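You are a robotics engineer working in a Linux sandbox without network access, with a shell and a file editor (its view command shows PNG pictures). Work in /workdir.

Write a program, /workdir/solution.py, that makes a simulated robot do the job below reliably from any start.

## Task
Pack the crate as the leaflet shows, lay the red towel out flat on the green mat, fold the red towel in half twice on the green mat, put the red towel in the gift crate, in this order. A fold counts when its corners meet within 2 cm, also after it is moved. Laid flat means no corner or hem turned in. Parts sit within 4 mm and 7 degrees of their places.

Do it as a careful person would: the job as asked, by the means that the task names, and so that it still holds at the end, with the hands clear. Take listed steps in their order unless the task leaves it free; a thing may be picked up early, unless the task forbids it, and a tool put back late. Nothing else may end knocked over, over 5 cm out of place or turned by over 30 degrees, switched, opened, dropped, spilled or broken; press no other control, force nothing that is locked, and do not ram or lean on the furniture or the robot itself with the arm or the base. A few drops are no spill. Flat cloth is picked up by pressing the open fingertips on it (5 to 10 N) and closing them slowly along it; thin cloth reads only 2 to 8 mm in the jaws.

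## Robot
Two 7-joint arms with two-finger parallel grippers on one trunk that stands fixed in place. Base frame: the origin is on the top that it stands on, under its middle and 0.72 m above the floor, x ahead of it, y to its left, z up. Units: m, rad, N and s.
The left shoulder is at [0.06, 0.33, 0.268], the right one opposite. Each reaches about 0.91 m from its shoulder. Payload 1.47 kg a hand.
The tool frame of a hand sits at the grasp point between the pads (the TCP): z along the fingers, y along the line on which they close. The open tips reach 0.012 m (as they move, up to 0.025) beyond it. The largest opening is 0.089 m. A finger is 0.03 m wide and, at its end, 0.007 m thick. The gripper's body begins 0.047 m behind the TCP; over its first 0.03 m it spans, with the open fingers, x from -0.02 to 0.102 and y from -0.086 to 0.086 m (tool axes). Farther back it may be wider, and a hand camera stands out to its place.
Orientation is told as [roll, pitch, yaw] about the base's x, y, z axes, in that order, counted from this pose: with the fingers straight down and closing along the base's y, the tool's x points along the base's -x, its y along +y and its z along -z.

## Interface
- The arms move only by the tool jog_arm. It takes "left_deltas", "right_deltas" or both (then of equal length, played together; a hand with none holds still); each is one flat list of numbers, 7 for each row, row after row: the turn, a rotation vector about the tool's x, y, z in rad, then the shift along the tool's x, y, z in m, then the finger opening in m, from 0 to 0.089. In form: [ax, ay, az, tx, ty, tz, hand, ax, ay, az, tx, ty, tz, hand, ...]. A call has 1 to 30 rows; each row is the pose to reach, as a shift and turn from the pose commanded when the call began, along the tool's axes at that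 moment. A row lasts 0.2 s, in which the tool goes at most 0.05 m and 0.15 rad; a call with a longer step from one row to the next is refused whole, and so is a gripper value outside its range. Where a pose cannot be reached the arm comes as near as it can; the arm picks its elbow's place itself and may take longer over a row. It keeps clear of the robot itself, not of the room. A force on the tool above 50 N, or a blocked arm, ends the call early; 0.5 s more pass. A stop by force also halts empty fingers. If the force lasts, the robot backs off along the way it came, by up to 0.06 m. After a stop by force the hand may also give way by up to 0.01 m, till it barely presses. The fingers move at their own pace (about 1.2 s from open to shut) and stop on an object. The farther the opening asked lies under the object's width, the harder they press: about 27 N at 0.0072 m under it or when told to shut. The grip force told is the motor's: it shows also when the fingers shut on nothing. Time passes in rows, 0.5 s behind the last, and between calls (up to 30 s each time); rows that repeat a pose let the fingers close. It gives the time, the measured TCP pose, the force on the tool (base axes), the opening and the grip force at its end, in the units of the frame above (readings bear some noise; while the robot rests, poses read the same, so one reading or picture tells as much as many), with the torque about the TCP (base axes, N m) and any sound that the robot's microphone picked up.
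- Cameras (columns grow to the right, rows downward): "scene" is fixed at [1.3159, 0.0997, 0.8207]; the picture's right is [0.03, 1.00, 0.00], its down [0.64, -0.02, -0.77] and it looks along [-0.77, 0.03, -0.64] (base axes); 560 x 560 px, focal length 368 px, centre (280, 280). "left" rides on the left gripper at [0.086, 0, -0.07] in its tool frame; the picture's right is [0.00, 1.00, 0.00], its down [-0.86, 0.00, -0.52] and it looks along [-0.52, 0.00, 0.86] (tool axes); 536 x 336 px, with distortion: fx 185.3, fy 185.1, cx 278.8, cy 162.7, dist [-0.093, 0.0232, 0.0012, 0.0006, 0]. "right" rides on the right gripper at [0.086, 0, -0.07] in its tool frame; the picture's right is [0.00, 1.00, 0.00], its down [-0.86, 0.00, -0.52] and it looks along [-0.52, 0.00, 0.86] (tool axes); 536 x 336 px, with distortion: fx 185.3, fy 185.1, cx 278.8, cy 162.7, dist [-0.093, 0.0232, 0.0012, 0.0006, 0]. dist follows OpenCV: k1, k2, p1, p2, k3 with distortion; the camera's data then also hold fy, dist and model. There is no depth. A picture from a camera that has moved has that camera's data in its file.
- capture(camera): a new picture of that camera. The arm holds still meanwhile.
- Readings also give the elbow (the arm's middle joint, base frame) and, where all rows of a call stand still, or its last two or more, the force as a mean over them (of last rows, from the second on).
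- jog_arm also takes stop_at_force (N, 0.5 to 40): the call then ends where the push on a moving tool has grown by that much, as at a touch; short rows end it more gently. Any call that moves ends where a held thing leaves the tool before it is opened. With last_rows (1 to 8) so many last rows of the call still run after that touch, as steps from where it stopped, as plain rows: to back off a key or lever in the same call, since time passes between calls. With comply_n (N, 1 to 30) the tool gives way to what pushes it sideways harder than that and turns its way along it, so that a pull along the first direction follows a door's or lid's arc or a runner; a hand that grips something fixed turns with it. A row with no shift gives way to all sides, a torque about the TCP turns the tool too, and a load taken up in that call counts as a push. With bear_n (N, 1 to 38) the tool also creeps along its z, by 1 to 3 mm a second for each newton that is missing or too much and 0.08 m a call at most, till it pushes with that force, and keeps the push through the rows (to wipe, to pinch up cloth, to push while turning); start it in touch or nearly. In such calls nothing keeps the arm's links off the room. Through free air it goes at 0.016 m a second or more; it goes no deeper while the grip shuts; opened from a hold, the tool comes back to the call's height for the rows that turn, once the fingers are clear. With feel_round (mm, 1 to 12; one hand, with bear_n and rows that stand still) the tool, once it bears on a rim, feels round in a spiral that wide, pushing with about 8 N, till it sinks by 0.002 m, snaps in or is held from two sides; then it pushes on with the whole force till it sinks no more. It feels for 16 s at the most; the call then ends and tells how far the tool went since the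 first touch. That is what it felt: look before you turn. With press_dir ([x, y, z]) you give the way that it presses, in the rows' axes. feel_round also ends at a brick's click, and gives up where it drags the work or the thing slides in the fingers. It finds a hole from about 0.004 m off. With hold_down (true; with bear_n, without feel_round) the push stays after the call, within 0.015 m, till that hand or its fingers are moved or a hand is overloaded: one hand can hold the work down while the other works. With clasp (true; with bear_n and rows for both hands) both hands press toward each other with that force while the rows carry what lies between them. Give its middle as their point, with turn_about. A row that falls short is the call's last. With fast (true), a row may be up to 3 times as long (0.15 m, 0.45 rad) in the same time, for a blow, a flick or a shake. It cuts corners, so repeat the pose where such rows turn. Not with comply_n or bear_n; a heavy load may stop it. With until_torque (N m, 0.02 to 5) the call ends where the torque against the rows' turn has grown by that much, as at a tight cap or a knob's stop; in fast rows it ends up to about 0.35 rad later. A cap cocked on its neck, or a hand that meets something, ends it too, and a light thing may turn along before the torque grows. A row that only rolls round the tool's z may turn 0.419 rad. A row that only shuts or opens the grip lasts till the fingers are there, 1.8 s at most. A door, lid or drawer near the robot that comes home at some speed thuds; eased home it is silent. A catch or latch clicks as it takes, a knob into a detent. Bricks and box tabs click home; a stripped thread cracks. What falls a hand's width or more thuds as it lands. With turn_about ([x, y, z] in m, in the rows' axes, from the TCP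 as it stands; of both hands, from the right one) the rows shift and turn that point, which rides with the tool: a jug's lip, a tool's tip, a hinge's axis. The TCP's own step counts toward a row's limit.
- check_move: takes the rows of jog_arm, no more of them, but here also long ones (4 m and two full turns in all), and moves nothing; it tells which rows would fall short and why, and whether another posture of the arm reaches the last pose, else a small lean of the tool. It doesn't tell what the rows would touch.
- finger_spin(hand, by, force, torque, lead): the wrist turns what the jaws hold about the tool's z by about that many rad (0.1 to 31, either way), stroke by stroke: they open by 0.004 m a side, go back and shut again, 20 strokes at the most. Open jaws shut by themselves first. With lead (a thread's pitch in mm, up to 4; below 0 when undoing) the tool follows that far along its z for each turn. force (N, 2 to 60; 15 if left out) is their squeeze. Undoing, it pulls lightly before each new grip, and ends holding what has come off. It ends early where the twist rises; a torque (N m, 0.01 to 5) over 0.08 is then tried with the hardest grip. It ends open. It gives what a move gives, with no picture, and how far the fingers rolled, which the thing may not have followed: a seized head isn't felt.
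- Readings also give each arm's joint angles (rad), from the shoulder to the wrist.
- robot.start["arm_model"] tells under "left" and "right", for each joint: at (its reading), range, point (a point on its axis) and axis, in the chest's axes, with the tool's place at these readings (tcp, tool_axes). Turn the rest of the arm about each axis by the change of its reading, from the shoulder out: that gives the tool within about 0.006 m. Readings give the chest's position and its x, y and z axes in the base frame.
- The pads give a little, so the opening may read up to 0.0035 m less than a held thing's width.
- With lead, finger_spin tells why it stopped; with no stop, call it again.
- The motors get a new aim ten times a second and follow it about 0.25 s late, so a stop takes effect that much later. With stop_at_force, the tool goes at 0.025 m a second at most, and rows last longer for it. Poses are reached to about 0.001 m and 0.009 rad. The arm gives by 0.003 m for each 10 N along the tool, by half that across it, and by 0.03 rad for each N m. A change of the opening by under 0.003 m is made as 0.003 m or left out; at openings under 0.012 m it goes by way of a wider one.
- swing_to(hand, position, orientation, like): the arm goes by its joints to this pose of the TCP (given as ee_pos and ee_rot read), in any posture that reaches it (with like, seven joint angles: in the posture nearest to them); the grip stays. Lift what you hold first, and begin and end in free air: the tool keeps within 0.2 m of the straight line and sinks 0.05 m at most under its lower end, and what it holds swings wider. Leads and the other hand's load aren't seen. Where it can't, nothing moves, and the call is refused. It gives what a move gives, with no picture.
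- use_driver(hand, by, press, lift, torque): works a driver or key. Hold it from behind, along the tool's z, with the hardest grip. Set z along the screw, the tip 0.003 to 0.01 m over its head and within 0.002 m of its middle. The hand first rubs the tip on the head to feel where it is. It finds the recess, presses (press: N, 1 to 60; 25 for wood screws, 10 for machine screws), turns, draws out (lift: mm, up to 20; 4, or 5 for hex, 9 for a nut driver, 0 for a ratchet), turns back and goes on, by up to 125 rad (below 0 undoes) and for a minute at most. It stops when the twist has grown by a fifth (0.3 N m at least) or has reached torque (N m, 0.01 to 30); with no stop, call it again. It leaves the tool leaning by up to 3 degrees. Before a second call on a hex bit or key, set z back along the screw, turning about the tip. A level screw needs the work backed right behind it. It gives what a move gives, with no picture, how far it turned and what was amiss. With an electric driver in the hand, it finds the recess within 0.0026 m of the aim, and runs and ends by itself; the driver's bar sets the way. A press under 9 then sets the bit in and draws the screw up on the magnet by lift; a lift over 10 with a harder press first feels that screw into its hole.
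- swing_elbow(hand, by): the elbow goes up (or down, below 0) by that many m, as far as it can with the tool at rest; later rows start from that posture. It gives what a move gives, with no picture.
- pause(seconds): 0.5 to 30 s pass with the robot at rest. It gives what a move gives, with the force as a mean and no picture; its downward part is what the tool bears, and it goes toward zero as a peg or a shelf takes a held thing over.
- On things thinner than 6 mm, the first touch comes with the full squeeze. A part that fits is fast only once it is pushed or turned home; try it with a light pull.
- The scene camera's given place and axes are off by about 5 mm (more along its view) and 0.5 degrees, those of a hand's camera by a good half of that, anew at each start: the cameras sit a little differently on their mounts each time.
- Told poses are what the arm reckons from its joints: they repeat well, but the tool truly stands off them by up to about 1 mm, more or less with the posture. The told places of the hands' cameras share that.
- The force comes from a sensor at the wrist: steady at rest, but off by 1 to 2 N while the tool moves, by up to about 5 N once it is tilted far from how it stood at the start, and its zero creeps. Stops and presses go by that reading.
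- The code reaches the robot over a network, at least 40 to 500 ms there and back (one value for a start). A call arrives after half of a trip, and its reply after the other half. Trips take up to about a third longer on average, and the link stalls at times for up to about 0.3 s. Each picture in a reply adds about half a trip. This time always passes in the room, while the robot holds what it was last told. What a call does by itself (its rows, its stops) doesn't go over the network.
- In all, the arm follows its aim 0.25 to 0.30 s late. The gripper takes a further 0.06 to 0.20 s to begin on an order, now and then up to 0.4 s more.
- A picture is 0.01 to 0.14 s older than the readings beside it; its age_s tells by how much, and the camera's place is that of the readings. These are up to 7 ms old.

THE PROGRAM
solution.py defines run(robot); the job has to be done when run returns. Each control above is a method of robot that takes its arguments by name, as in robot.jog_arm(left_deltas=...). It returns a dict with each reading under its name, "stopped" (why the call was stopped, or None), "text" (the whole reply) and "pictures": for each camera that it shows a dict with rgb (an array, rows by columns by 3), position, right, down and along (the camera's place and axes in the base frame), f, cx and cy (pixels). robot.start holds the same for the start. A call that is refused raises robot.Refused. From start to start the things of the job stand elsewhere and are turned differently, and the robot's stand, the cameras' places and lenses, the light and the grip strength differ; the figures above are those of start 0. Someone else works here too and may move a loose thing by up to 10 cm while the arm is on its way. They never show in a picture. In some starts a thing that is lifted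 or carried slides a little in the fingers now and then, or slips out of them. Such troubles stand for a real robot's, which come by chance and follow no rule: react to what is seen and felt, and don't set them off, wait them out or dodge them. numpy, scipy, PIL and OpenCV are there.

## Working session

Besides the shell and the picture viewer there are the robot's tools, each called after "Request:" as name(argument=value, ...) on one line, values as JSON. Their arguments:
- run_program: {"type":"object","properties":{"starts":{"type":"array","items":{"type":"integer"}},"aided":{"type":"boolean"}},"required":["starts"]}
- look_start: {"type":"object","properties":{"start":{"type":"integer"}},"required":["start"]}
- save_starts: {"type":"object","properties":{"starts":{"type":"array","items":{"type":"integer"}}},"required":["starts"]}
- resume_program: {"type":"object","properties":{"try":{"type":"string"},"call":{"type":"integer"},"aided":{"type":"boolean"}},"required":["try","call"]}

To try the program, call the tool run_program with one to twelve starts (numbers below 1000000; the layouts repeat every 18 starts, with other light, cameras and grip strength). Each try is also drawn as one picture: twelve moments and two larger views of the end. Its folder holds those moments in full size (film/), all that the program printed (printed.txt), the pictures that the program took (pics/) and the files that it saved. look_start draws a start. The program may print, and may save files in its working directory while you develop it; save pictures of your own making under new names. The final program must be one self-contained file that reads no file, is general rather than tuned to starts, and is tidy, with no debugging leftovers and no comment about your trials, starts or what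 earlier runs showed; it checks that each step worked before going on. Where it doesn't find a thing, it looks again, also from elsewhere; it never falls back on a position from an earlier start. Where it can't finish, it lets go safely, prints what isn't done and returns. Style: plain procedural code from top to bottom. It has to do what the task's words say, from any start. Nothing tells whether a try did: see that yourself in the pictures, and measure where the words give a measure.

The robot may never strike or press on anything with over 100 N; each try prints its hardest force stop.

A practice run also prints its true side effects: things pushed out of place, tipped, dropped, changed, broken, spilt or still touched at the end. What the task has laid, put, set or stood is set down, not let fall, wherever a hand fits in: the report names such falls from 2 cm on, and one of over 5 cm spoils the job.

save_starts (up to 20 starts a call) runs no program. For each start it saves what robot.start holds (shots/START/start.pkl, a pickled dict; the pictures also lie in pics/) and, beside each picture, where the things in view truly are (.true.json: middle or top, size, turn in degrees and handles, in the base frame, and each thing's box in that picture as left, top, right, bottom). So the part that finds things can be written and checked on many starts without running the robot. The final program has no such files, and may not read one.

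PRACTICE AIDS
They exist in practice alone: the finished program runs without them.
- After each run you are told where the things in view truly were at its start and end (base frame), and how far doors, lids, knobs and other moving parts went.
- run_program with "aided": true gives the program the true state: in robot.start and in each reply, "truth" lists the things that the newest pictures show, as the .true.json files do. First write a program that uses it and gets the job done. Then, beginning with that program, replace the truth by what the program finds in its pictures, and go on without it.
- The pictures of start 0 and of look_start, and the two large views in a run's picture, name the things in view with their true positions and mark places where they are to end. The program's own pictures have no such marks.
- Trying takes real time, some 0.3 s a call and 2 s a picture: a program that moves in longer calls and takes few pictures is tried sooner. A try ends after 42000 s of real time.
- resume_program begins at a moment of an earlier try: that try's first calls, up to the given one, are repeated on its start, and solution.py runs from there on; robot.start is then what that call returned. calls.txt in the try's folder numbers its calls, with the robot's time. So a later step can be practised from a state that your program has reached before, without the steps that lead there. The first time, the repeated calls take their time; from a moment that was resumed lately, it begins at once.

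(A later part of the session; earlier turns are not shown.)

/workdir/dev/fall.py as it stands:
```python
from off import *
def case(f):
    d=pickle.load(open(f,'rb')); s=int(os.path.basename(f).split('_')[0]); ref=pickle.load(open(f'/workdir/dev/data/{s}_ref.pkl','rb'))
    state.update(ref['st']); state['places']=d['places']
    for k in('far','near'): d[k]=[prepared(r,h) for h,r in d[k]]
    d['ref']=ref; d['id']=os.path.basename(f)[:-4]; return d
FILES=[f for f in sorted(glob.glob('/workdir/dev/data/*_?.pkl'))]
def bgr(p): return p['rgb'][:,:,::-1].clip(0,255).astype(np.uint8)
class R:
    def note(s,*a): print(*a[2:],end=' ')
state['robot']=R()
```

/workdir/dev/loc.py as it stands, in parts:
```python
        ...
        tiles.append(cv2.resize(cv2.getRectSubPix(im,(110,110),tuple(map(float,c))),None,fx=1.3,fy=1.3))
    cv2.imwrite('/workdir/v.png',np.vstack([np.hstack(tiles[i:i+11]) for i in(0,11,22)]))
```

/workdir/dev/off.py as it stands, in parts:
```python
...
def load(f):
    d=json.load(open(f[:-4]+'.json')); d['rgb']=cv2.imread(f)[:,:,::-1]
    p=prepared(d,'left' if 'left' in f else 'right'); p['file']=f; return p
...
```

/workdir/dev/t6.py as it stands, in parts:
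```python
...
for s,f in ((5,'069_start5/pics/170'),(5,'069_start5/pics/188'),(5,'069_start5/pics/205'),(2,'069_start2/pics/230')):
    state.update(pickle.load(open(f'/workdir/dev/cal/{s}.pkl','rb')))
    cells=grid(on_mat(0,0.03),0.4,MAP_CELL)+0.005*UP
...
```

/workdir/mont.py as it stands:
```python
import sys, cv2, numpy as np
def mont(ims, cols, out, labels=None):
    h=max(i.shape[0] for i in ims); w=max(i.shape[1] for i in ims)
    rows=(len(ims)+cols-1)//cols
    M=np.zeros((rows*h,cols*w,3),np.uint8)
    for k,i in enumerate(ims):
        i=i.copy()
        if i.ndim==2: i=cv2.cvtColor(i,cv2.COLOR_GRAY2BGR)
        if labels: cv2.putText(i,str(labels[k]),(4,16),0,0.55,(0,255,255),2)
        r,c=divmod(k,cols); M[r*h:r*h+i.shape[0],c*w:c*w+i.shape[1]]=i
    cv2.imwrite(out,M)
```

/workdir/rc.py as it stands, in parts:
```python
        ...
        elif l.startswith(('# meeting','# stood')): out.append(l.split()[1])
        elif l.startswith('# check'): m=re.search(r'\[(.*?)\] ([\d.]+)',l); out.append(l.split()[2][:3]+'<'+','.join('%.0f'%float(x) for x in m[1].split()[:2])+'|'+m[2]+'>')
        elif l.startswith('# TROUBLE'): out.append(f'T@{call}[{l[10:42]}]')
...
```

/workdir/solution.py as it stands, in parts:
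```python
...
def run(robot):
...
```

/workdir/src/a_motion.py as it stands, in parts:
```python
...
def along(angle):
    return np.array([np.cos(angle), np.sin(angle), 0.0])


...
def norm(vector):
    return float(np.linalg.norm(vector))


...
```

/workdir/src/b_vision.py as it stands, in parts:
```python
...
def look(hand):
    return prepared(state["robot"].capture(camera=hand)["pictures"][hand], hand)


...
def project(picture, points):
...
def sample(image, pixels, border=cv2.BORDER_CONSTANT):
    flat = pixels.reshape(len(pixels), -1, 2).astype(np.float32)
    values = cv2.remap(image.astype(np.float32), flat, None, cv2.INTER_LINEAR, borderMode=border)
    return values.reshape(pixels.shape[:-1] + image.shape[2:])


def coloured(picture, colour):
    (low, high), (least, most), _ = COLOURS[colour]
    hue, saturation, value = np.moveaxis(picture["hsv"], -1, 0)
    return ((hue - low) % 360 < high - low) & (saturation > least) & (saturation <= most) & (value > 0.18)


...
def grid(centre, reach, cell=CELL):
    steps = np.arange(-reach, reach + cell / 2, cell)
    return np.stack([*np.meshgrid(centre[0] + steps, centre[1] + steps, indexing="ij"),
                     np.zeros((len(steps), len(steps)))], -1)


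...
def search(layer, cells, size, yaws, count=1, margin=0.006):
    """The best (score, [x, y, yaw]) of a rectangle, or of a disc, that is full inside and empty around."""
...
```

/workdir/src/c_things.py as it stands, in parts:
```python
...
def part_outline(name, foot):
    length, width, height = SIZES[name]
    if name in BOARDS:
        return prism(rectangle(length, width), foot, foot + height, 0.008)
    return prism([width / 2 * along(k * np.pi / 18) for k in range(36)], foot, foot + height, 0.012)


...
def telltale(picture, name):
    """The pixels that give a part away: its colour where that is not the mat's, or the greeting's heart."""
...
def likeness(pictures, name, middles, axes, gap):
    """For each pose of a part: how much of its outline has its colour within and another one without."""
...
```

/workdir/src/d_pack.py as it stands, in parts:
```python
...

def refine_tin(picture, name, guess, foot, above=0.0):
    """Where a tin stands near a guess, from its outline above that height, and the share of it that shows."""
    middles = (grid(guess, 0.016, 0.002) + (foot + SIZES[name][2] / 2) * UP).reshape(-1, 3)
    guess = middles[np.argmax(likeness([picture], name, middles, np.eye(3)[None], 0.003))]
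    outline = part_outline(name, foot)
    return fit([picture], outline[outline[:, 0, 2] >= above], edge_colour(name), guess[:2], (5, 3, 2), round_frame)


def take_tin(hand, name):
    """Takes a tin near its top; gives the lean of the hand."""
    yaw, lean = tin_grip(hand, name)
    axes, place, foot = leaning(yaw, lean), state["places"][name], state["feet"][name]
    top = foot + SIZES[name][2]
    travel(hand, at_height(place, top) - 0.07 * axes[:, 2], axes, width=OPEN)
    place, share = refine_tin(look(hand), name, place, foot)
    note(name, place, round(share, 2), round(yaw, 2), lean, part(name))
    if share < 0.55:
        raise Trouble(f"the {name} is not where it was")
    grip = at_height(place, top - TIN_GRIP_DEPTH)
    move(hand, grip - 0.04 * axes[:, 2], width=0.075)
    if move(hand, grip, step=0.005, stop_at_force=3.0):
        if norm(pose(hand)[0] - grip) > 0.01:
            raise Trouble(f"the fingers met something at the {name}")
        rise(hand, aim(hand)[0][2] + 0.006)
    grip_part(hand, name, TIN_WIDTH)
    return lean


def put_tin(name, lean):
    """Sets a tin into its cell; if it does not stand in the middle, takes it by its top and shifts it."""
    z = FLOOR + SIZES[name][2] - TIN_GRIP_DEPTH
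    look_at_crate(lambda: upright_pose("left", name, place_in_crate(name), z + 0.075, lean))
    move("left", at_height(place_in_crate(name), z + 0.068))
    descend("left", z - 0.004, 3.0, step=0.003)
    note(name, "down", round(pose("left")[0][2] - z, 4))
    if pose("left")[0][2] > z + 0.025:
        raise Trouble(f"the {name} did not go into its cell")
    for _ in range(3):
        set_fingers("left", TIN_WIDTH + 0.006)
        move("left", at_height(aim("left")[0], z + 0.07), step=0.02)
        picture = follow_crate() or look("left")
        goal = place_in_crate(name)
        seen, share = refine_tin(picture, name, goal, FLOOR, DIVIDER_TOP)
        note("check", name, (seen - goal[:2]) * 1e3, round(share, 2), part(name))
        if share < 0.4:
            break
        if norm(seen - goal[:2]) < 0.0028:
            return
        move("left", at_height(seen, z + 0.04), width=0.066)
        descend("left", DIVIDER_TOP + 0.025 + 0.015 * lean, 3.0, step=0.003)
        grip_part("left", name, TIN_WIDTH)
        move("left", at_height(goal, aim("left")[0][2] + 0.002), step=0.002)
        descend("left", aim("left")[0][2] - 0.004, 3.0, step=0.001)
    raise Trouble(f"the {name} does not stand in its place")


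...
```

```bash
cd /workdir; cat > at.sh <<'E'
#!/bin/bash
# ./at.sh RUN from to [width]
awk -v a=$2 -v b=$3 '/^[0-9]/{n=$1} n>=a && n<=b' runs/$1/log.txt | grep -v "capture\|every row is in reach" | sed 's/ jog_a t=[0-9.]* ([0-9]*)//; s/ T=\[[^]]*\]//; s/, /,/g' | ( [ -z "$Q" ] && sed 's/ q=\[[^]]*\]//' || cat ) | cut -c1-${4:-170}
E
chmod +x at.sh; Q=1 ./at.sh 114_start126 236 248 230; echo; ./at.sh 114_start126 1091 1116; grep "located" runs/114_start126/log.txt | sed -n 25,31p
```

```text
236 l n=23 p=[0.3694,0.3197,0.1647] r=[0.789,0.0,3.03] F=[0.8,-1.3,-0.2] w=0.0499 g=23.4 q=[1.0,-0.89,-1.37,2.55,-0.12,1.09,-0.18]  
237 swing t=536.5 (3) l n=0 p=[0.3695,0.3201,0.1652] r=[0.789,-0.002,3.03] F=[0.8,-1.4,-0.1] w=0.0499 g=24.1 q=[-0.1,-0.17,-0.32,2.51,0.64,1.31,-0.86] {'by': 0.3} ['left hand out of reach,approached as far as the arm can: row 1']
238 r n=15 p=[0.3884,0.0468,0.3399] r=[0.0,-0.002,-2.29] F=[0.1,0.2,-0.1] w=0.089 g=0.0 q=[0.3,0.09,0.59,1.63,-0.05,1.44,0.04]  
239 r n=11 p=[0.3148,0.2485,0.2196] r=[-0.789,0.003,3.028] F=[2.1,-0.3,0.9] w=0.0282 g=0.1 q=[0.41,0.3,0.8,2.12,0.53,0.06,0.7]  
240 r n=14 p=[0.3206,0.2975,0.1705] r=[-0.791,0.005,3.03] F=[2.0,0.2,0.9] w=0.0282 g=0.1 q=[0.67,0.52,0.58,1.96,0.42,-0.02,0.76] {'stop_at_force': 5.0} 
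# meeting [([0.47,0.068,0.031],-135.0,2,0.006),([0.346,0.308,0.151],-7.0,44,0.132)] [0.0006 0.0003 0.0012]
241 r n=1 p=[0.3203,0.2964,0.1687] r=[-0.782,0.002,3.027] F=[2.2,-2.5,0.7] w=0.0038 g=22.0 q=[0.68,0.51,0.56,1.96,0.42,-0.02,0.77]  
242 l n=1 p=[0.3693,0.3208,0.1652] r=[0.785,-0.003,3.028] F=[1.0,-1.3,0.2] w=0.0592 g=0.2 q=[-0.1,-0.17,-0.32,2.51,0.63,1.31,-0.85]  
243 l n=4 p=[0.3749,0.3694,0.2154] r=[0.785,-0.002,3.03] F=[0.5,-1.2,0.2] w=0.0592 g=0.1 q=[-0.16,-0.16,-0.39,2.34,0.55,1.49,-0.83]  
244 l n=17 p=[0.1439,0.6489,0.3399] r=[0.004,0.0,-1.829] F=[0.4,0.5,-0.5] w=0.0592 g=0.0 q=[-0.8,-0.55,-0.38,2.19,-0.19,1.48,0.2]  
245 swing t=558.2 (2) l n=0 p=[0.1445,0.6486,0.3397] r=[0.0,0.0,-1.829] F=[0.6,0.3,-0.1] w=0.0592 g=0.0 q=[-1.08,-0.52,-0.18,2.19,-0.09,1.46,0.09] {'by': 0.3} ['left hand out of reach,approached as far as the arm can: row 1']
247 r n=24 p=[0.2647,0.2018,0.191] r=[0.025,0.021,-0.887] F=[0.2,0.1,0.0] w=0.0038 g=22.1 q=[0.65,0.41,0.65,1.71,-0.28,1.08,-0.87]  ['right hand out of reach,approached as far as the arm can: row 21 (row 21: the arm would meet the
# TROUBLE the right arm does not reach that far
248 check_move right hand would fall short: row 1,2,3 (row 1: the arm would meet the other arm; short by 0.019 m and 0.052 rad; another posture of the arm reaches the last pose)

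1091 r n=1 p=[0.3426,0.2808,0.181] r=[-0.779,0.009,3.039] F=[2.7,-2.5,-0.6] w=0.0045 g=22.1  
1092 l n=1 p=[0.3499,0.3405,0.1478] r=[-0.002,-0.787,-1.683] F=[1.2,-1.2,0.7] w=0.0646 g=0.0  
1093 l n=4 p=[0.356,0.3896,0.1976] r=[0.0,-0.786,-1.682] F=[1.2,-1.2,0.6] w=0.0646 g=0.1  
1094 l n=14 p=[0.1466,0.6473,0.3421] r=[-0.003,0.004,-1.836] F=[0.9,0.1,0.5] w=0.0646 g=0.1  
1095 swing t=2498.1 (2) l n=0 p=[0.147,0.6475,0.342] r=[-0.004,0.003,-1.834] F=[0.8,0.3,0.5] w=0.0646 g=0.2 {'by': 0.3} ['left hand out of reach,approached as far as the 
1097 r n=24 p=[0.2621,0.1981,0.1903] r=[0.009,0.002,-0.81] F=[1.2,-1.0,-1.3] w=0.0038 g=21.4  ['right hand out of reach,approached as far as the arm can: row 23 (row 23: 
# TROUBLE the right arm does not reach that far
1098 check_move right hand would fall short: row 1,2,3 (row 1: the arm would meet the other arm; short by 0.019 m and 0.017 rad; another posture of the arm reaches the la
1100 r n=26 p=[0.2616,0.197,0.1162] r=[0.0,-0.003,2.358] F=[1.1,-0.8,-1.3] w=0.0038 g=21.3  
1101 r n=30 p=[0.2614,0.1971,0.0869] r=[0.0,-0.002,2.358] F=[1.0,-0.9,-0.8] w=0.0038 g=21.7 {'stop_at_force': 3.0} ["stopped in row 17 (right hand): the force on the tool
1102 r n=1 p=[0.2614,0.1971,0.0869] r=[0.0,-0.002,2.358] F=[1.0,-0.9,-1.1] w=0.0128 g=0.1  
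1103 r n=4 p=[0.2617,0.1966,0.1566] r=[0.002,-0.002,2.358] F=[1.1,-1.0,-1.4] w=0.0128 g=0.0  
# stood [([0.229,0.164,0.004],135.0,93,0.0)]
1104 r n=27 p=[0.3777,-0.4157,0.3386] r=[-0.004,0.0,2.876] F=[0.8,-0.5,-1.1] w=0.0128 g=0.1  
1105 swing t=2527.0 (1) r n=0 p=[0.3781,-0.4158,0.339] r=[-0.002,-0.002,2.875] F=[1.1,-1.0,-1.3] w=0.0128 g=0.1 {'by': 0.3} ['right hand out of reach,approached as far as
1106 l n=21 p=[0.2763,0.1873,0.1605] r=[0.002,-0.003,-1.52] F=[0.5,-0.1,0.5] w=0.089 g=0.1  
1107 swing t=2534.0 (2) l n=0 p=[0.2768,0.1872,0.1603] r=[0.002,-0.003,-1.52] F=[1.0,0.3,0.4] w=0.089 g=0.1 {'by': 0.3} ['left hand out of reach,approached as far as the 
1109 l n=12 p=[0.2771,0.187,0.1603] r=[-0.003,-0.002,-2.981] F=[0.8,0.4,0.5] w=0.089 g=0.0  
1111 l n=12 p=[0.2779,0.1869,0.1596] r=[-0.002,-0.004,1.807] F=[0.5,0.3,0.5] w=0.089 g=0.0  
1112 swing t=2543.3 (1) l n=0 p=[0.2779,0.187,0.1596] r=[-0.002,-0.003,1.81] F=[0.8,0.2,0.6] w=0.089 g=0.0 {'by': 0.3} ['left hand out of reach,approached as far as the a
1114 l n=12 p=[0.277,0.1872,0.161] r=[-0.002,0.0,0.356] F=[0.9,0.2,0.4] w=0.089 g=0.1  
1115 swing t=2548.8 (1) l n=0 p=[0.2768,0.1873,0.1607] r=[0.0,0.0,0.358] F=[0.7,0.1,0.4] w=0.089 g=0.0 {'by': 0.3} ['left hand out of reach,approached as far as the arm c
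# spotted greeting board 0.8 0.97
# located [0.2288 0.1645 0.004 ] [ 0.0445  0.9952 -0.0872] [([0.229,0.164,0.004],135.0,93,0.0)]
# located [0.4704 0.067  0.0312] [ 0.0147 -0.0208  0.9997] [([0.471, 0.067, 0.031], -135.0, 0, 0.006), ([-0.056, 0.622, 0.03], -135.0, 0, 0.005)]
# located [0.6876 0.0075 0.0348] [0.1961 0.2126 0.9573] [([0.68, 0.007, 0.035], -120.0, 0, 0.0)]
# located [0.2462 0.2071 0.0367] [-0.0998  0.1091  0.989 ] [([0.249, 0.209, 0.038], -175.0, 0, 0.003)]
# located [0.2623 0.1904 0.0373] [-0.1766 -0.1348 -0.975 ] [([0.268, 0.191, 0.038], 92.0, 0, 0.003)]
# located [0.2661 0.188  0.0375] [0.1334 0.2236 0.9655] [([0.272, 0.188, 0.038], 38.0, 0, 0.003)]
# located [0.2693 0.1848 0.0365] [-0.1501  0.0596 -0.9869] [([0.273, 0.186, 0.038], -11.0, 0, 0.003)]
# located [0.271  0.1925 0.0372] [ 0.1729  0.108  -0.979 ] [([0.268, 0.19, 0.038], -83.0, 0, 0.003)]
```

```bash
cd /workdir; ./at.sh 114_start133 527 538; echo; ./at.sh 114_start133 566 579; echo;  ./at.sh 114_start133 1115 1127; echo; ./at.sh 114_start133 1598 1609; grep -h "right mount" runs/114_start133/log.txt
```

```text
527 l n=4 p=[0.5381,-0.0412,0.2308] r=[0.002,0.0,-1.602] F=[0.4,-0.4,0.0] w=0.0888 g=0.1  
# GAVE UP tea tin the tea tin was not found
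528 l n=30 p=[0.194,0.6491,0.3406] r=[0.002,0.005,-1.819] F=[0.1,0.2,-0.3] w=0.0888 g=0.1  
529 l n=2 p=[0.145,0.6476,0.3412] r=[-0.002,0.003,-1.829] F=[0.4,0.0,-0.3] w=0.0888 g=0.1  
530 swing t=1090.0 (2) l n=0 p=[0.1455,0.6479,0.3414] r=[-0.004,0.0,-1.829] F=[0.5,0.0,-0.3] w=0.0888 g=0.0 {'by': 0.3} ['left hand out of reach,approached as far as the 
532 r n=13 p=[0.6295,-0.3973,0.1328] r=[0.002,0.003,3.026] F=[-0.1,0.6,0.2] w=0.0888 g=0.2  
# candle tin [ 0.6352 -0.4175] 0.74 3.02 0.0 [([0.635,-0.418,0.031],14.0,0,0.0)]
534 r n=2 p=[0.6364,-0.4174,0.0979] r=[0.002,0.002,3.026] F=[-0.2,0.7,-0.3] w=0.0748 g=0.0  
535 r n=8 p=[0.6357,-0.4174,0.058] r=[0.002,0.002,3.026] F=[-0.2,0.7,0.1] w=0.0748 g=0.1 {'stop_at_force': 3.0} 
536 r n=1 p=[0.6359,-0.4175,0.0584] r=[0.0,0.003,3.026] F=[-0.3,0.5,0.0] w=0.0524 g=24.0  
538 r n=17 p=[0.529,-0.0412,0.1044] r=[-0.007,0.021,-3.14] F=[-0.4,0.5,16.7] w=0.0515 g=23.4  

566 r n=1 p=[0.6656,-0.0464,0.1736] r=[0.0,-0.785,1.569] F=[-0.8,0.1,0.0] w=0.0521 g=23.7  
567 l n=1 p=[0.6656,-0.0091,0.1493] r=[0.0,-0.782,-1.575] F=[0.8,0.2,0.0] w=0.0605 g=0.1  
568 l n=4 p=[0.666,0.0407,0.1984] r=[0.0,-0.782,-1.575] F=[0.8,0.0,0.2] w=0.0605 g=0.0  
569 l n=30 p=[0.2371,0.6582,0.3392] r=[0.105,0.018,-1.793] F=[0.3,0.0,-0.2] w=0.0605 g=0.1  
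570 l n=4 p=[0.145,0.6482,0.3399] r=[0.007,0.0,-1.829] F=[0.0,0.1,-0.3] w=0.0605 g=0.1  
571 swing t=1186.5 (2) l n=0 p=[0.1453,0.6485,0.34] r=[0.002,-0.002,-1.829] F=[0.3,0.1,-0.1] w=0.0605 g=0.1 {'by': 0.3} ['left hand out of reach,approached as far as the 
573 r n=18 p=[0.5305,-0.041,0.1064] r=[-0.003,0.017,-3.142] F=[-0.6,1.1,17.0] w=0.0515 g=23.5  
574 r n=30 p=[0.5302,-0.0408,0.1013] r=[-0.007,0.018,-3.14] F=[-0.3,0.5,-1.5] w=0.0512 g=21.9 {'stop_at_force': 3.0} ["stopped in row 4 (right hand): the force on the too
575 r n=1 p=[0.5303,-0.041,0.1024] r=[-0.007,0.018,-3.142] F=[-0.6,0.4,-0.1] w=0.0608 g=0.0  
576 r n=4 p=[0.5294,-0.0417,0.1723] r=[-0.007,0.018,-3.142] F=[-0.3,0.6,-0.6] w=0.0608 g=0.0  
# stood [([0.531,-0.041,0.104],-135.0,0,0.073)]
577 r n=18 p=[0.3786,-0.4151,0.3405] r=[-0.002,0.0,2.88] F=[-0.4,0.8,-0.3] w=0.0608 g=0.1  
578 l n=30 p=[0.5089,-0.0327,0.3406] r=[-0.002,-0.002,-1.623] F=[0.4,0.3,-0.2] w=0.0885 g=0.0  
579 l n=5 p=[0.5246,-0.0452,0.1602] r=[-0.003,0.0,-1.623] F=[0.1,-0.1,0.1] w=0.0885 g=0.0  

# cocoa tin [ 0.8232 -0.2376] 0.85 4.05 0.4 [([0.822,-0.238,0.033],86.0,0,0.0)]
1116 r n=1 p=[0.8136,-0.2498,0.101] r=[-0.003,0.396,-2.236] F=[-0.2,0.2,0.7] w=0.0748 g=0.0  
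1117 r n=9 p=[0.8235,-0.2371,0.0633] r=[-0.003,0.396,-2.236] F=[-0.6,0.1,1.0] w=0.0748 g=0.1 {'stop_at_force': 3.0} 
1118 r n=1 p=[0.8235,-0.2372,0.0633] r=[-0.003,0.396,-2.236] F=[-0.9,0.2,1.3] w=0.0529 g=24.1  
1120 r n=16 p=[0.5287,-0.041,0.1094] r=[-0.007,0.414,3.136] F=[0.1,0.6,17.6] w=0.0515 g=23.0  
1121 r n=30 p=[0.5293,-0.0406,0.1023] r=[-0.011,0.412,3.135] F=[-0.4,0.2,1.0] w=0.0512 g=22.1 {'stop_at_force': 3.0} ["stopped in row 5 (right hand): the force on the too
1122 r n=1 p=[0.5293,-0.0406,0.1027] r=[-0.011,0.412,3.135] F=[-0.4,0.4,0.8] w=0.0608 g=0.0  
1123 r n=4 p=[0.5015,-0.0414,0.1669] r=[-0.011,0.412,3.137] F=[-0.2,0.7,1.0] w=0.0608 g=0.1  
# stood [([0.528,-0.04,0.106],27.0,0,0.073)]
1124 r n=17 p=[0.3801,-0.4147,0.3399] r=[0.0,-0.002,2.876] F=[-0.3,0.2,0.8] w=0.0608 g=0.0  
1125 swing t=2190.6 (1) r n=0 p=[0.3801,-0.4147,0.3396] r=[0.0,0.0,2.878] F=[-0.2,0.5,0.9] w=0.0608 g=0.0 {'by': 0.3} ['right hand out of reach,approached as far as the a
1126 l n=30 p=[0.5094,-0.0319,0.3401] r=[-0.004,0.004,-1.62] F=[0.1,-0.2,-1.2] w=0.0885 g=0.0  
1127 l n=5 p=[0.5248,-0.045,0.1601] r=[-0.003,0.002,-1.621] F=[0.3,-0.2,-0.6] w=0.0885 g=0.1  

1598 l n=29 p=[0.1454,0.6481,0.3407] r=[0.001,0.0,-1.836] F=[0.8,0.1,-0.6] w=0.0885 g=0.1  
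1599 swing t=3054.4 (2) l n=0 p=[0.1462,0.6481,0.3404] r=[0.0,-0.002,-1.836] F=[0.7,0.3,-0.4] w=0.0885 g=0.1 {'by': 0.3} ['left hand out of reach,approached as far as the
1600 r n=21 p=[0.6887,-0.2543,0.1374] r=[-0.004,0.0,-1.574] F=[-0.2,0.6,1.1] w=0.0249 g=0.0  
# greeting board [ 0.6906 -0.2551  1.5713] 0.95
1602 r n=1 p=[0.6899,-0.2552,0.1219] r=[-0.004,0.0,-1.574] F=[-0.2,0.6,1.2] w=0.0249 g=0.1  
1603 r n=7 p=[0.6895,-0.2549,0.0889] r=[-0.004,0.0,-1.574] F=[0.0,0.5,1.3] w=0.0249 g=0.0 {'stop_at_force': 4.0} 
1604 r n=1 p=[0.6902,-0.2548,0.0898] r=[-0.003,0.0,-1.566] F=[-0.1,0.3,3.4] w=0.0039 g=21.5  
1606 r n=12 p=[0.5269,-0.0424,0.1259] r=[0.009,0.007,-1.567] F=[0.3,1.1,14.5] w=0.0039 g=22.3  
1607 r n=30 p=[0.5267,-0.042,0.1254] r=[0.013,0.009,-1.566] F=[0.0,0.4,0.9] w=0.0039 g=21.8 {'stop_at_force': 3.0} ["stopped in row 3 (right hand): the force on the tool 
1608 r n=1 p=[0.5271,-0.0423,0.1256] r=[0.013,0.009,-1.566] F=[-0.1,0.4,1.1] w=0.0129 g=0.1  
1609 r n=4 p=[0.5259,-0.0426,0.1957] r=[0.014,0.009,-1.566] F=[-0.2,0.6,1.1] w=0.0129 g=0.2  
# stood [([0.527,-0.043,0.116],90.0,2,0.073)]
# right mount [ 0.65   -0.3445 -0.0034] [ 0.5768 -1.577  -2.2022 -1.626   4.1193  6.2234]
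```

```bash
cd /workdir; ./at.sh 114_start126 474 476; ls runs/114_start126/pics | grep png | awk -F_ '$1>=476 && $1<=510' | tr '\n' ' '; ls runs/114_start133/pics | grep png | awk -F_ '$1>=245 && $1<=300' | tr '\n' ' '; cat > dev/x.py <<'E'
from off import *
rows=[]
for s,lo,hi,pl in [(126,476,486,(0.68,0.007,0)),(126,495,508,(0.249,0.209,.003)),(133,258,275,(0.525,-0.045,.003))]:
    state.update(pickle.load(open(f'cal/{s}.pkl','rb')))
    fs=[f for f in sorted(glob.glob(f'/workdir/runs/114_start{s}/pics/*_left.png')) if lo<=int(os.path.basename(f).split('_')[0])<=hi][-4:]
    row=[]
    for f in fs:
        p=load(f); c=project(p,np.array(pl)+.035*UP); cut=lambda im: cv2.resize(cv2.getRectSubPix(im,(110,110),tuple(map(float,c))),(200,200),interpolation=cv2.INTER_CUBIC)
        row+=[cut(p['rgb'][:,:,::-1].clip(0,255).astype(np.uint8)),cut((np.dstack([telltale(p,'tea tin'),coloured(p,'green'),p['free']])*255).astype(np.uint8))]
    rows.append(np.hstack(row+[row[0]*0]*(8-len(row))))
cv2.imwrite('/workdir/v.png',np.vstack(rows))
E
cd dev; python x.py
```

```text
475 l n=14 p=[0.6792,0.0143,0.139] r=[0.004,-0.005,2.668] F=[0.9,0.2,0.3] w=0.0883 g=0.1  
# tea tin [0.6794 0.0065] 0.54 2.67 0.0 [([0.68,0.007,0.035],-120.0,0,0.0)]
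# TROUBLE the tea tin is not where it was
478_left.png 480_left.png 482_left.png 486_left.png 489_left.png 496_left.png 498_left.png 500_left.png 502_left.png 505_left.png 258_left.png 263_right.png 276_left.png 279_left.png 282_left.png 284_left.png 288_left.png 293_left.png 
```

View /workdir/v.png

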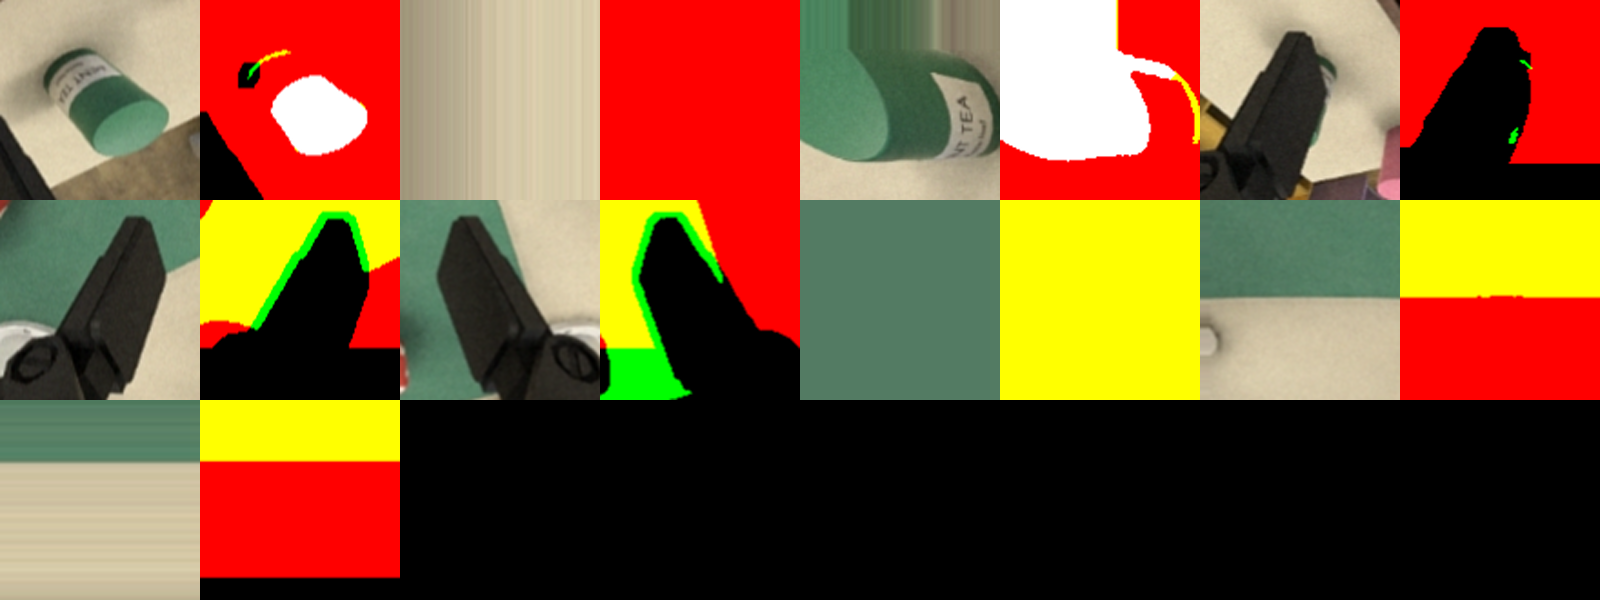

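```bash
cd /workdir; cat >> dev/off.py <<'E'
def noted(run,rx,n=1):
    "for each note that matches: (line, call, files of the last n captures)"
    fs=sorted(glob.glob(f'/workdir/runs/{run}/pics/*.png'),key=lambda f:int(os.path.basename(f).split('_')[0]))[3:]; k=0; out=[]
    cal=f'/workdir/dev/cal/{run.split("start")[1]}.pkl'
    if os.path.exists(cal): state.update(pickle.load(open(cal,'rb')))
    for l in open(f'/workdir/runs/{run}/log.txt'):
        if l[:1].isdigit(): call=int(l.split()[0]); k+=l.split()[1]=='capture'
        elif re.search(rx,l): out.append((l.strip(),call,fs[k-n:k]))
    return out
def bgr(p): return p['rgb'][:,:,::-1].clip(0,255).astype(np.uint8)
class R:
    def note(s,*a): print(*a[2:],end=' ')
state['robot']=R(); state['chance']=np.random.default_rng(0)
E
cat > dev/x.py <<'E'
from off import *
rows=[]
for s,lo,pl in [(126,476,(0.68,0.007,0)),(126,495,(0.249,0.209,.003)),(133,258,(0.525,-0.045,.003))]:
    fs=[x for x in noted(f'114_start{s}','spotted tea',4) if x[1]>lo][0][2]
    row=[]
    for f in fs:
        p=load(f); c=project(p,np.array(pl)+.035*UP); cut=lambda im: cv2.resize(cv2.getRectSubPix(im,(110,110),tuple(map(float,c))),(200,200),interpolation=cv2.INTER_CUBIC)
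        row+=[cut(bgr(p)),cut((np.dstack([telltale(p,'tea tin'),coloured(p,'green'),p['free']])*255).astype(np.uint8))]
    rows.append(np.hstack(row))
cv2.imwrite('/workdir/v.png',np.vstack(rows))
E
cd dev; python x.py
```

```text
(no output)
```

View /workdir/v.png

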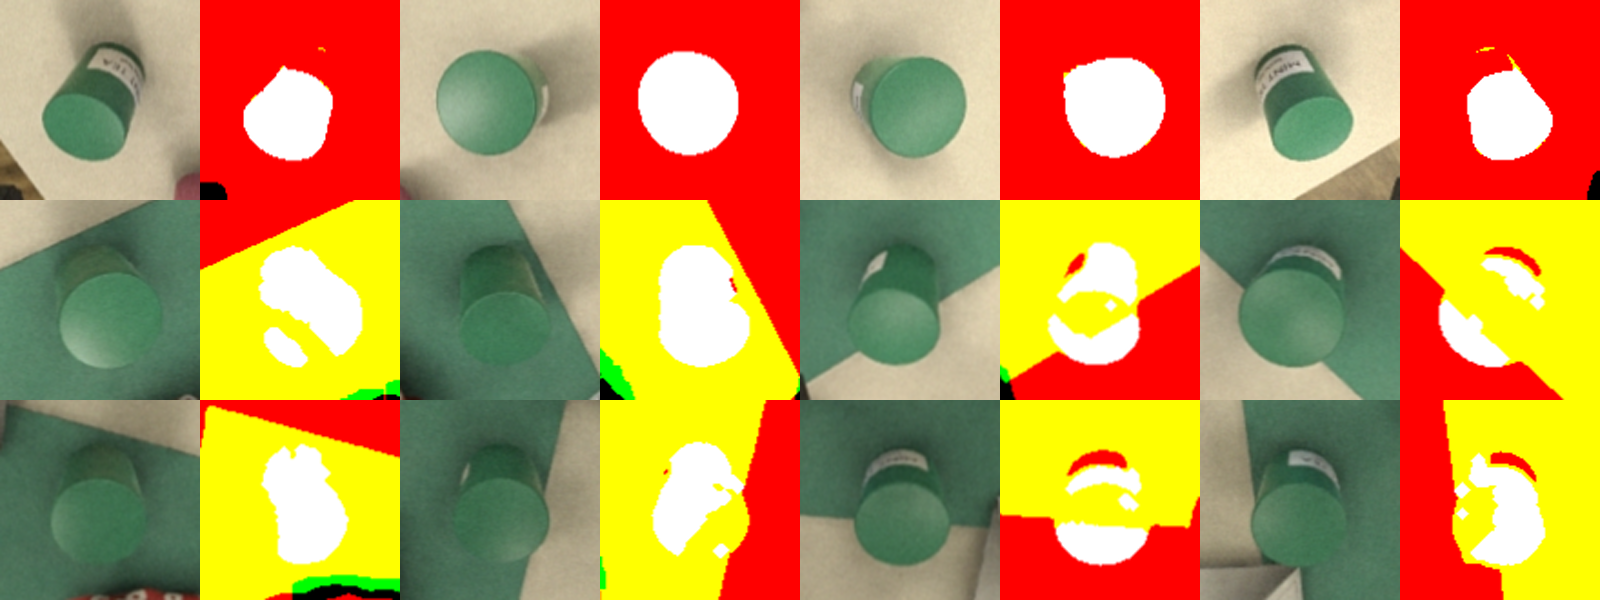

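```bash
cd /workdir; cat > /tmp/e4.py <<'E'
import sys,re; sys.path.insert(0,'dev'); from ed import F
with F('d_pack.py') as f:
    f.sub('refine_tin','''def refine_tin(pictures, name, guess, foot):
    """Where a tin stands near a guess, by the rim of its lid, and the share of that rim that shows."""
    height = SIZES[name][2]
    middles = (grid(guess, 0.016, 0.002) + (foot + height / 2) * UP).reshape(-1, 3)
    likely = middles[np.argmax(likeness(pictures, name, middles, np.eye(3)[None], 0.003))]
    lid = np.array([(point, half, side, side) for point, half, face, side in part_outline(name, foot) if face[2] > 0])
    return max((fit(pictures, lid, None, start[:2], (5, 3, 2, 1.5), round_frame) for start in (guess, likely)),
               key=lambda result: result[1])
''')
    f.rep('refine_tin(look(hand), name','refine_tin([look(hand)], name').rep('refine_tin(picture, name, goal, FLOOR, DIVIDER_TOP)','refine_tin([picture], name, goal, FLOOR)')
E
python /tmp/e4.py; cat > dev/x.py <<'E'
from off import *
tr=lambda l: np.array(eval(l[l.rindex('[(['):])[0][0])
for run in ['113_start%d'%s for s in range(120,126)]+['114_start126','114_start133']:
    for l,c,fs in noted(run,r'^# (check )?\w+ tin \[.*\[\(\['):
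        n=re.search(r'\w+ tin',l)[0]; t=tr(l); q,s=refine_tin([load(fs[0])],n,t+[.006,-.005,0],FLOOR if 'check' in l else 0); print(run[-3:],l[2:7],((q-t[:2])*1e3).round(1),round(s,2),end=' | ')
    print()
for run in ['114_start126','114_start133']:
    sp={c for l,c,fs in noted(run,'spotted tea')}
    for l,c,fs in [x for x in noted(run,'located',4) if x[1] in sp][::3]:
        P=[load(f) for f in fs]; t=tr(l); g=np.array(re.search(r'\[(.*?)\]',l)[1].split(),float); q,s=refine_tin(P,'tea tin',g,.003); print(((g-t)*1e3).round(),((q-t[:2])*1e3).round(1),round(s,2),end=' | ')
E
cd dev; python x.py
```

```text
120 tea t [-0.9  1. ] 0.82 | 120 candl [0.3 0.3] 0.58 | 120 cocoa [ 0.  -0.1] 0.89 | 
121 tea t [ 1.  -0.3] 0.84 | 121 candl [0.4 0.7] 0.64 | 121 cocoa [ 1.  -0.3] 0.86 | 
122 tea t [ 3.6 -3.3] 0.19 | 122 candl [0.  0.5] 0.86 | 122 cocoa [-0.6  0.7] 0.67 | 
123 tea t [ 1.2 -1.2] 0.72 | 123 candl [0.2 0.1] 0.81 | 123 cocoa [ 0.6 -0.7] 0.83 | 
124 candl [-0.8  2. ] 0.58 | 124 cocoa [-0.5  2. ] 0.92 | 124 tea t [-1.3  1.3] 0.93 | 
125 tea t [ 7.6 -5. ] 0.25 | 125 candl [0.7 0.9] 0.94 | 125 cocoa [1.4 0.1] 0.75 | 
126 tea t [ 1.1 -1.1] 0.72 | 126 candl [-0.1 -0.8] 0.67 | 126 candl [ 0.  -0.2] 0.56 | 126 check [-0.6 -0. ] 0.78 | 126 cocoa [ 0.3 -0.4] 0.72 | 126 cocoa [-2.2 -0.1] 0.97 | 126 check [-0.6 -0.9] 0.69 | 126 check [ 0.3 -0.2] 0.67 | 
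133 tea t [0.9 2.1] 0.64 | 133 candl [-0.7  2.4] 0.72 | 133 cocoa [-1.   1.4] 0.89 | 133 cocoa [-0.4  0.5] 1.0 | 
[ 8.  0. -0.] [-2.4 -0.8] 0.35 | [-6.  0. -1.] [-0.4  0.4] 0.57 | [-2. -3. -1.] [-0.4  0.4] 0.63 | [-5. -1. -2.] [-0.3  0.6] 0.65 | [-1. -4. -1.] [-0.   0.5] 0.65 | [-6. -1. -1.] [-0.  -0.5] 0.66 | [-3. -3. -1.] [0.2 0.4] 0.66 | [-34. -14. -34.] [-16.7  -4.6] 0.07 | [-32. -17. -35.] [-13.7  -1.6] 0.11 | [-3. -4. -2.] [ 0.6 -1. ] 0.6 | [-22.   8. -22.] [-12.4   0.9] 0.12 | [-8.  4.  4.] [-0.8  0.3] 0.55 | [-20.   5. -36.] [-0.1 -0.8] 0.47 | [-21.   2. -16.] [ 0.  -0.2] 0.41 | [-12.   1.   5.] [ 0.2 -0.7] 0.42 | [-19.   3. -20.] [ 0.4 -0.5] 0.45 | [-12.   4.   0.] [0.6 0.3] 0.56 | 
```

```bash
cd /workdir; cat > /tmp/e4.py <<'E'
import sys,re; sys.path.insert(0,'dev'); from ed import F
with F('d_pack.py') as f:
    f.sub('refine_tin','''def refine_tin(pictures, name, guess, foot):
    """Where a tin stands near a guess, by the rim of its lid, and how much of that rim shows there."""
    spokes = np.array([along(angle) for angle in 2 * HALF_TURN])
    for reach, cell in ((0.036, 0.0015), (0.002, 0.00025)):
        middles = grid(guess, reach, cell).reshape(-1, 1, 3) + (foot + SIZES[name][2]) * UP
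        shown, seen = 0.0, 1.0
        for picture in pictures:
            layers = np.dstack([picture["rgb"], picture["free"]])
            inner, outer = (sample(layers, project(picture, middles + (TIN_WIDTH / 2 + gap) * spokes))
                            for gap in (-0.0012, 0.0012))
            step = np.linalg.norm(ndimage.uniform_filter1d((inner - outer)[..., :3], 5, axis=1, mode="wrap"), axis=-1)
            shown, seen = shown + (step / (step + 8) * outer[..., 3]).sum(1), seen + outer[..., 3].sum(1)
        guess = middles[np.argmax(shown / seen), 0, :2]
    return guess, np.max(shown / seen)
''')
E
python /tmp/e4.py; cd dev; sed -i "s/round(s,2),end=' | ')$/round(s,2),'%.2f'%max(refine_tin([load(f) for f in fs],'tea tin',t+o,0)[1] for o in ([.075,0,0],[0,.075,0],[-.075,0,0])),end=' | ')/" x.py; python x.py
```

```text
120 tea t [-0.7  0.8] 0.84 0.72 | 120 candl [ 0.5 -0.2] 0.82 0.75 | 120 cocoa [-0.2  0. ] 0.86 0.60 | 
121 tea t [ 0.8 -0.5] 0.85 0.64 | 121 candl [0.8 0.5] 0.83 0.69 | 121 cocoa [ 1.  -0.2] 0.86 0.62 | 
122 tea t [-0.2 -0.2] 0.88 0.79 | 122 candl [0.  0.5] 0.81 0.80 | 122 cocoa [-0.5  0.3] 0.85 0.72 | 
123 tea t [ 2.  -1.5] 0.8 0.59 | 123 candl [ 0.2 -0.2] 0.81 0.68 | 123 cocoa [ 0.5 -0.7] 0.82 0.63 | 
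124 candl [-0.5  1.8] 0.85 0.71 | 124 cocoa [-0.5  2. ] 0.82 0.66 | 124 tea t [-1.   1.5] 0.82 0.75 | 
125 tea t [0.2 0. ] 0.84 0.68 | 125 candl [0.8 0.8] 0.84 0.75 | 125 cocoa [1. 0.] 0.8 0.56 | 
126 tea t [ 0.2 -0.7] 0.87 0.72 | 126 candl [ 0.2 -0.5] 0.81 0.68 | 126 candl [ 0.5 -0.5] 0.81 0.70 | 126 check [-1.   0.5] 0.86 0.75 | 126 cocoa [ 0.  -0.2] 0.86 0.68 | 126 cocoa [-2.2  0. ] 0.85 0.79 | 126 check [-0.5 -0.7] 0.86 0.61 | 126 check [0.3 0.2] 0.85 0.63 | 
133 tea t [0.8 2. ] 0.9 0.68 | 133 candl [-1.5  2. ] 0.78 0.64 | 133 cocoa [-1.   1.5] 0.83 0.66 | 133 cocoa [-0.5  0.5] 0.87 0.69 | 
[ 8.  0. -0.] [-2.7  1.5] 0.68 0.47 | [-6.  0. -1.] [-0.4 -0.2] 0.75 0.59 | [-2. -3. -1.] [-0.7  0.4] 0.74 0.56 | [-5. -1. -2.] [-0.8  0.5] 0.73 0.55 | [-1. -4. -1.] [-0.4  0.7] 0.74 0.57 | [-6. -1. -1.] [-0.5 -0.9] 0.75 0.60 | [-3. -3. -1.] [-0.1  0.3] 0.74 0.57 | [-34. -14. -34.] [ 0.1 -0.3] 0.7 0.72 | [-32. -17. -35.] [-0.2 -0.9] 0.72 0.72 | [-3. -4. -2.] [ 0.2 -1.3] 0.7 0.66 | [-22.   8. -22.] [-0.8  0.1] 0.63 0.64 | [-8.  4.  4.] [ 0.1 -0.3] 0.67 0.64 | [-20.   5. -36.] [-0.3 -0.7] 0.63 0.64 | [-21.   2. -16.] [-0.8  0.1] 0.62 0.62 | [-12.   1.   5.] [ 0.3 -0.6] 0.64 0.64 | [-19.   3. -20.] [-0.8 -0.4] 0.62 0.64 | [-12.   4.   0.] [ 0.2 -0.1] 0.68 0.60 | 
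```

```bash
cd /workdir; cat > /tmp/e4.py <<'E'
import sys,re; sys.path.insert(0,'dev'); from ed import F
with F('d_pack.py') as f:
    f.sub('refine_tin','''def refine_tin(pictures, name, guess, foot):
    """Where a tin stands near a guess, by the rim of its lid, and how clearly that rim shows there."""
    spokes = np.array([along(angle) for angle in 2 * HALF_TURN])
    for reach, cell in ((0.036, 0.0015), (0.002, 0.00025)):
        middles = grid(guess, reach, cell).reshape(-1, 1, 3) + (foot + SIZES[name][2]) * UP
        shown, seen = 0.0, 2.0
        for picture in pictures:
            layers = np.dstack([picture["rgb"], picture["free"], coloured(picture, PART_COLOURS[name])])
            lid, inner, outer = (sample(layers, project(picture, middles + (TIN_WIDTH / 2 + gap) * spokes))
                                 for gap in (-0.004, -0.0012, 0.0012))
            step = np.linalg.norm(ndimage.uniform_filter1d((inner - outer)[..., :3], 5, axis=1, mode="wrap"), axis=-1)
            shown = shown + (step / (step + 8) * outer[..., 3]).sum(1) * np.minimum(2 * lid[..., 4].mean(1), 1)
            seen = seen + outer[..., 3].sum(1)
        guess = middles[np.argmax(shown / seen), 0, :2]
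    return guess, np.max(shown / seen)
''')
E
python /tmp/e4.py; cd dev; sed -i "s/for f in fs\],'tea tin',t+o/for f in fs],n,t+o/; s/q,s=refine_tin(P,/n='tea tin'; q,s=refine_tin(P,/; s/print(run\[-3:\],l\[2:7\],((q-t\[:2\])\*1e3).round(1),/print(l[2:4],/; s/print(((g-t)\*1e3).round(),/print(/" x.py; cat >> x.py <<'E'
from fall import *
print()
for f in FILES:
    if f[-5] in '345':
        d=case(f); q,s=refine_tin(d['near'],d['name'],np.array(d['truth'][0]),.002); print(d['id'],d['truth'][2],round(s,2),end=' | ')
E
python x.py
```

```text
te 0.82 0.27 | ca 0.81 0.19 | co 0.85 0.27 | 
te 0.83 0.25 | ca 0.81 0.28 | co 0.84 0.33 | 
te 0.86 0.60 | ca 0.8 0.12 | co 0.84 0.27 | 
te 0.79 0.22 | ca 0.8 0.25 | co 0.81 0.25 | 
ca 0.83 0.16 | co 0.8 0.28 | te 0.8 0.43 | 
te 0.82 0.22 | ca 0.82 0.32 | co 0.78 0.27 | 
te 0.86 0.24 | ca 0.8 0.21 | ca 0.8 0.27 | ch 0.84 0.26 | co 0.85 0.29 | co 0.84 0.32 | ch 0.84 0.27 | ch 0.84 0.28 | 
te 0.88 0.36 | ca 0.77 0.24 | co 0.82 0.25 | co 0.86 0.19 | 
[-2.7  1.5] 0.68 0.22 | [-0.4 -0.2] 0.74 0.42 | [-0.7  0.4] 0.73 0.42 | [-0.8  0.5] 0.73 0.40 | [-0.4  0.7] 0.73 0.40 | [-0.5 -0.9] 0.75 0.43 | [-0.1  0.3] 0.73 0.40 | [ 0.1 -0.3] 0.69 0.46 | [-0.2 -0.9] 0.72 0.48 | [ 0.2 -1.3] 0.7 0.40 | [-0.8  0.1] 0.62 0.41 | [ 0.1 -0.3] 0.67 0.43 | [-0.3 -0.7] 0.62 0.41 | [-0.8  0.1] 0.62 0.40 | [ 0.3 -0.6] 0.64 0.43 | [-0.8 -0.4] 0.62 0.41 | [ 0.2 -0.1] 0.68 0.43 | 
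120_3 89 0.44 | 120_4 89 0.42 | 120_5 0 0.79 | 121_4 0 0.8 | 121_5 0 0.86 | 122_4 0 0.75 | 123_3 89 0.52 | 123_4 89 0.59 | 123_5 89 0.53 | 124_4 0 0.8 | 124_5 43 0.61 | 125_3 90 0.47 | 125_4 0 0.79 | 125_5 0 0.84 | 
```

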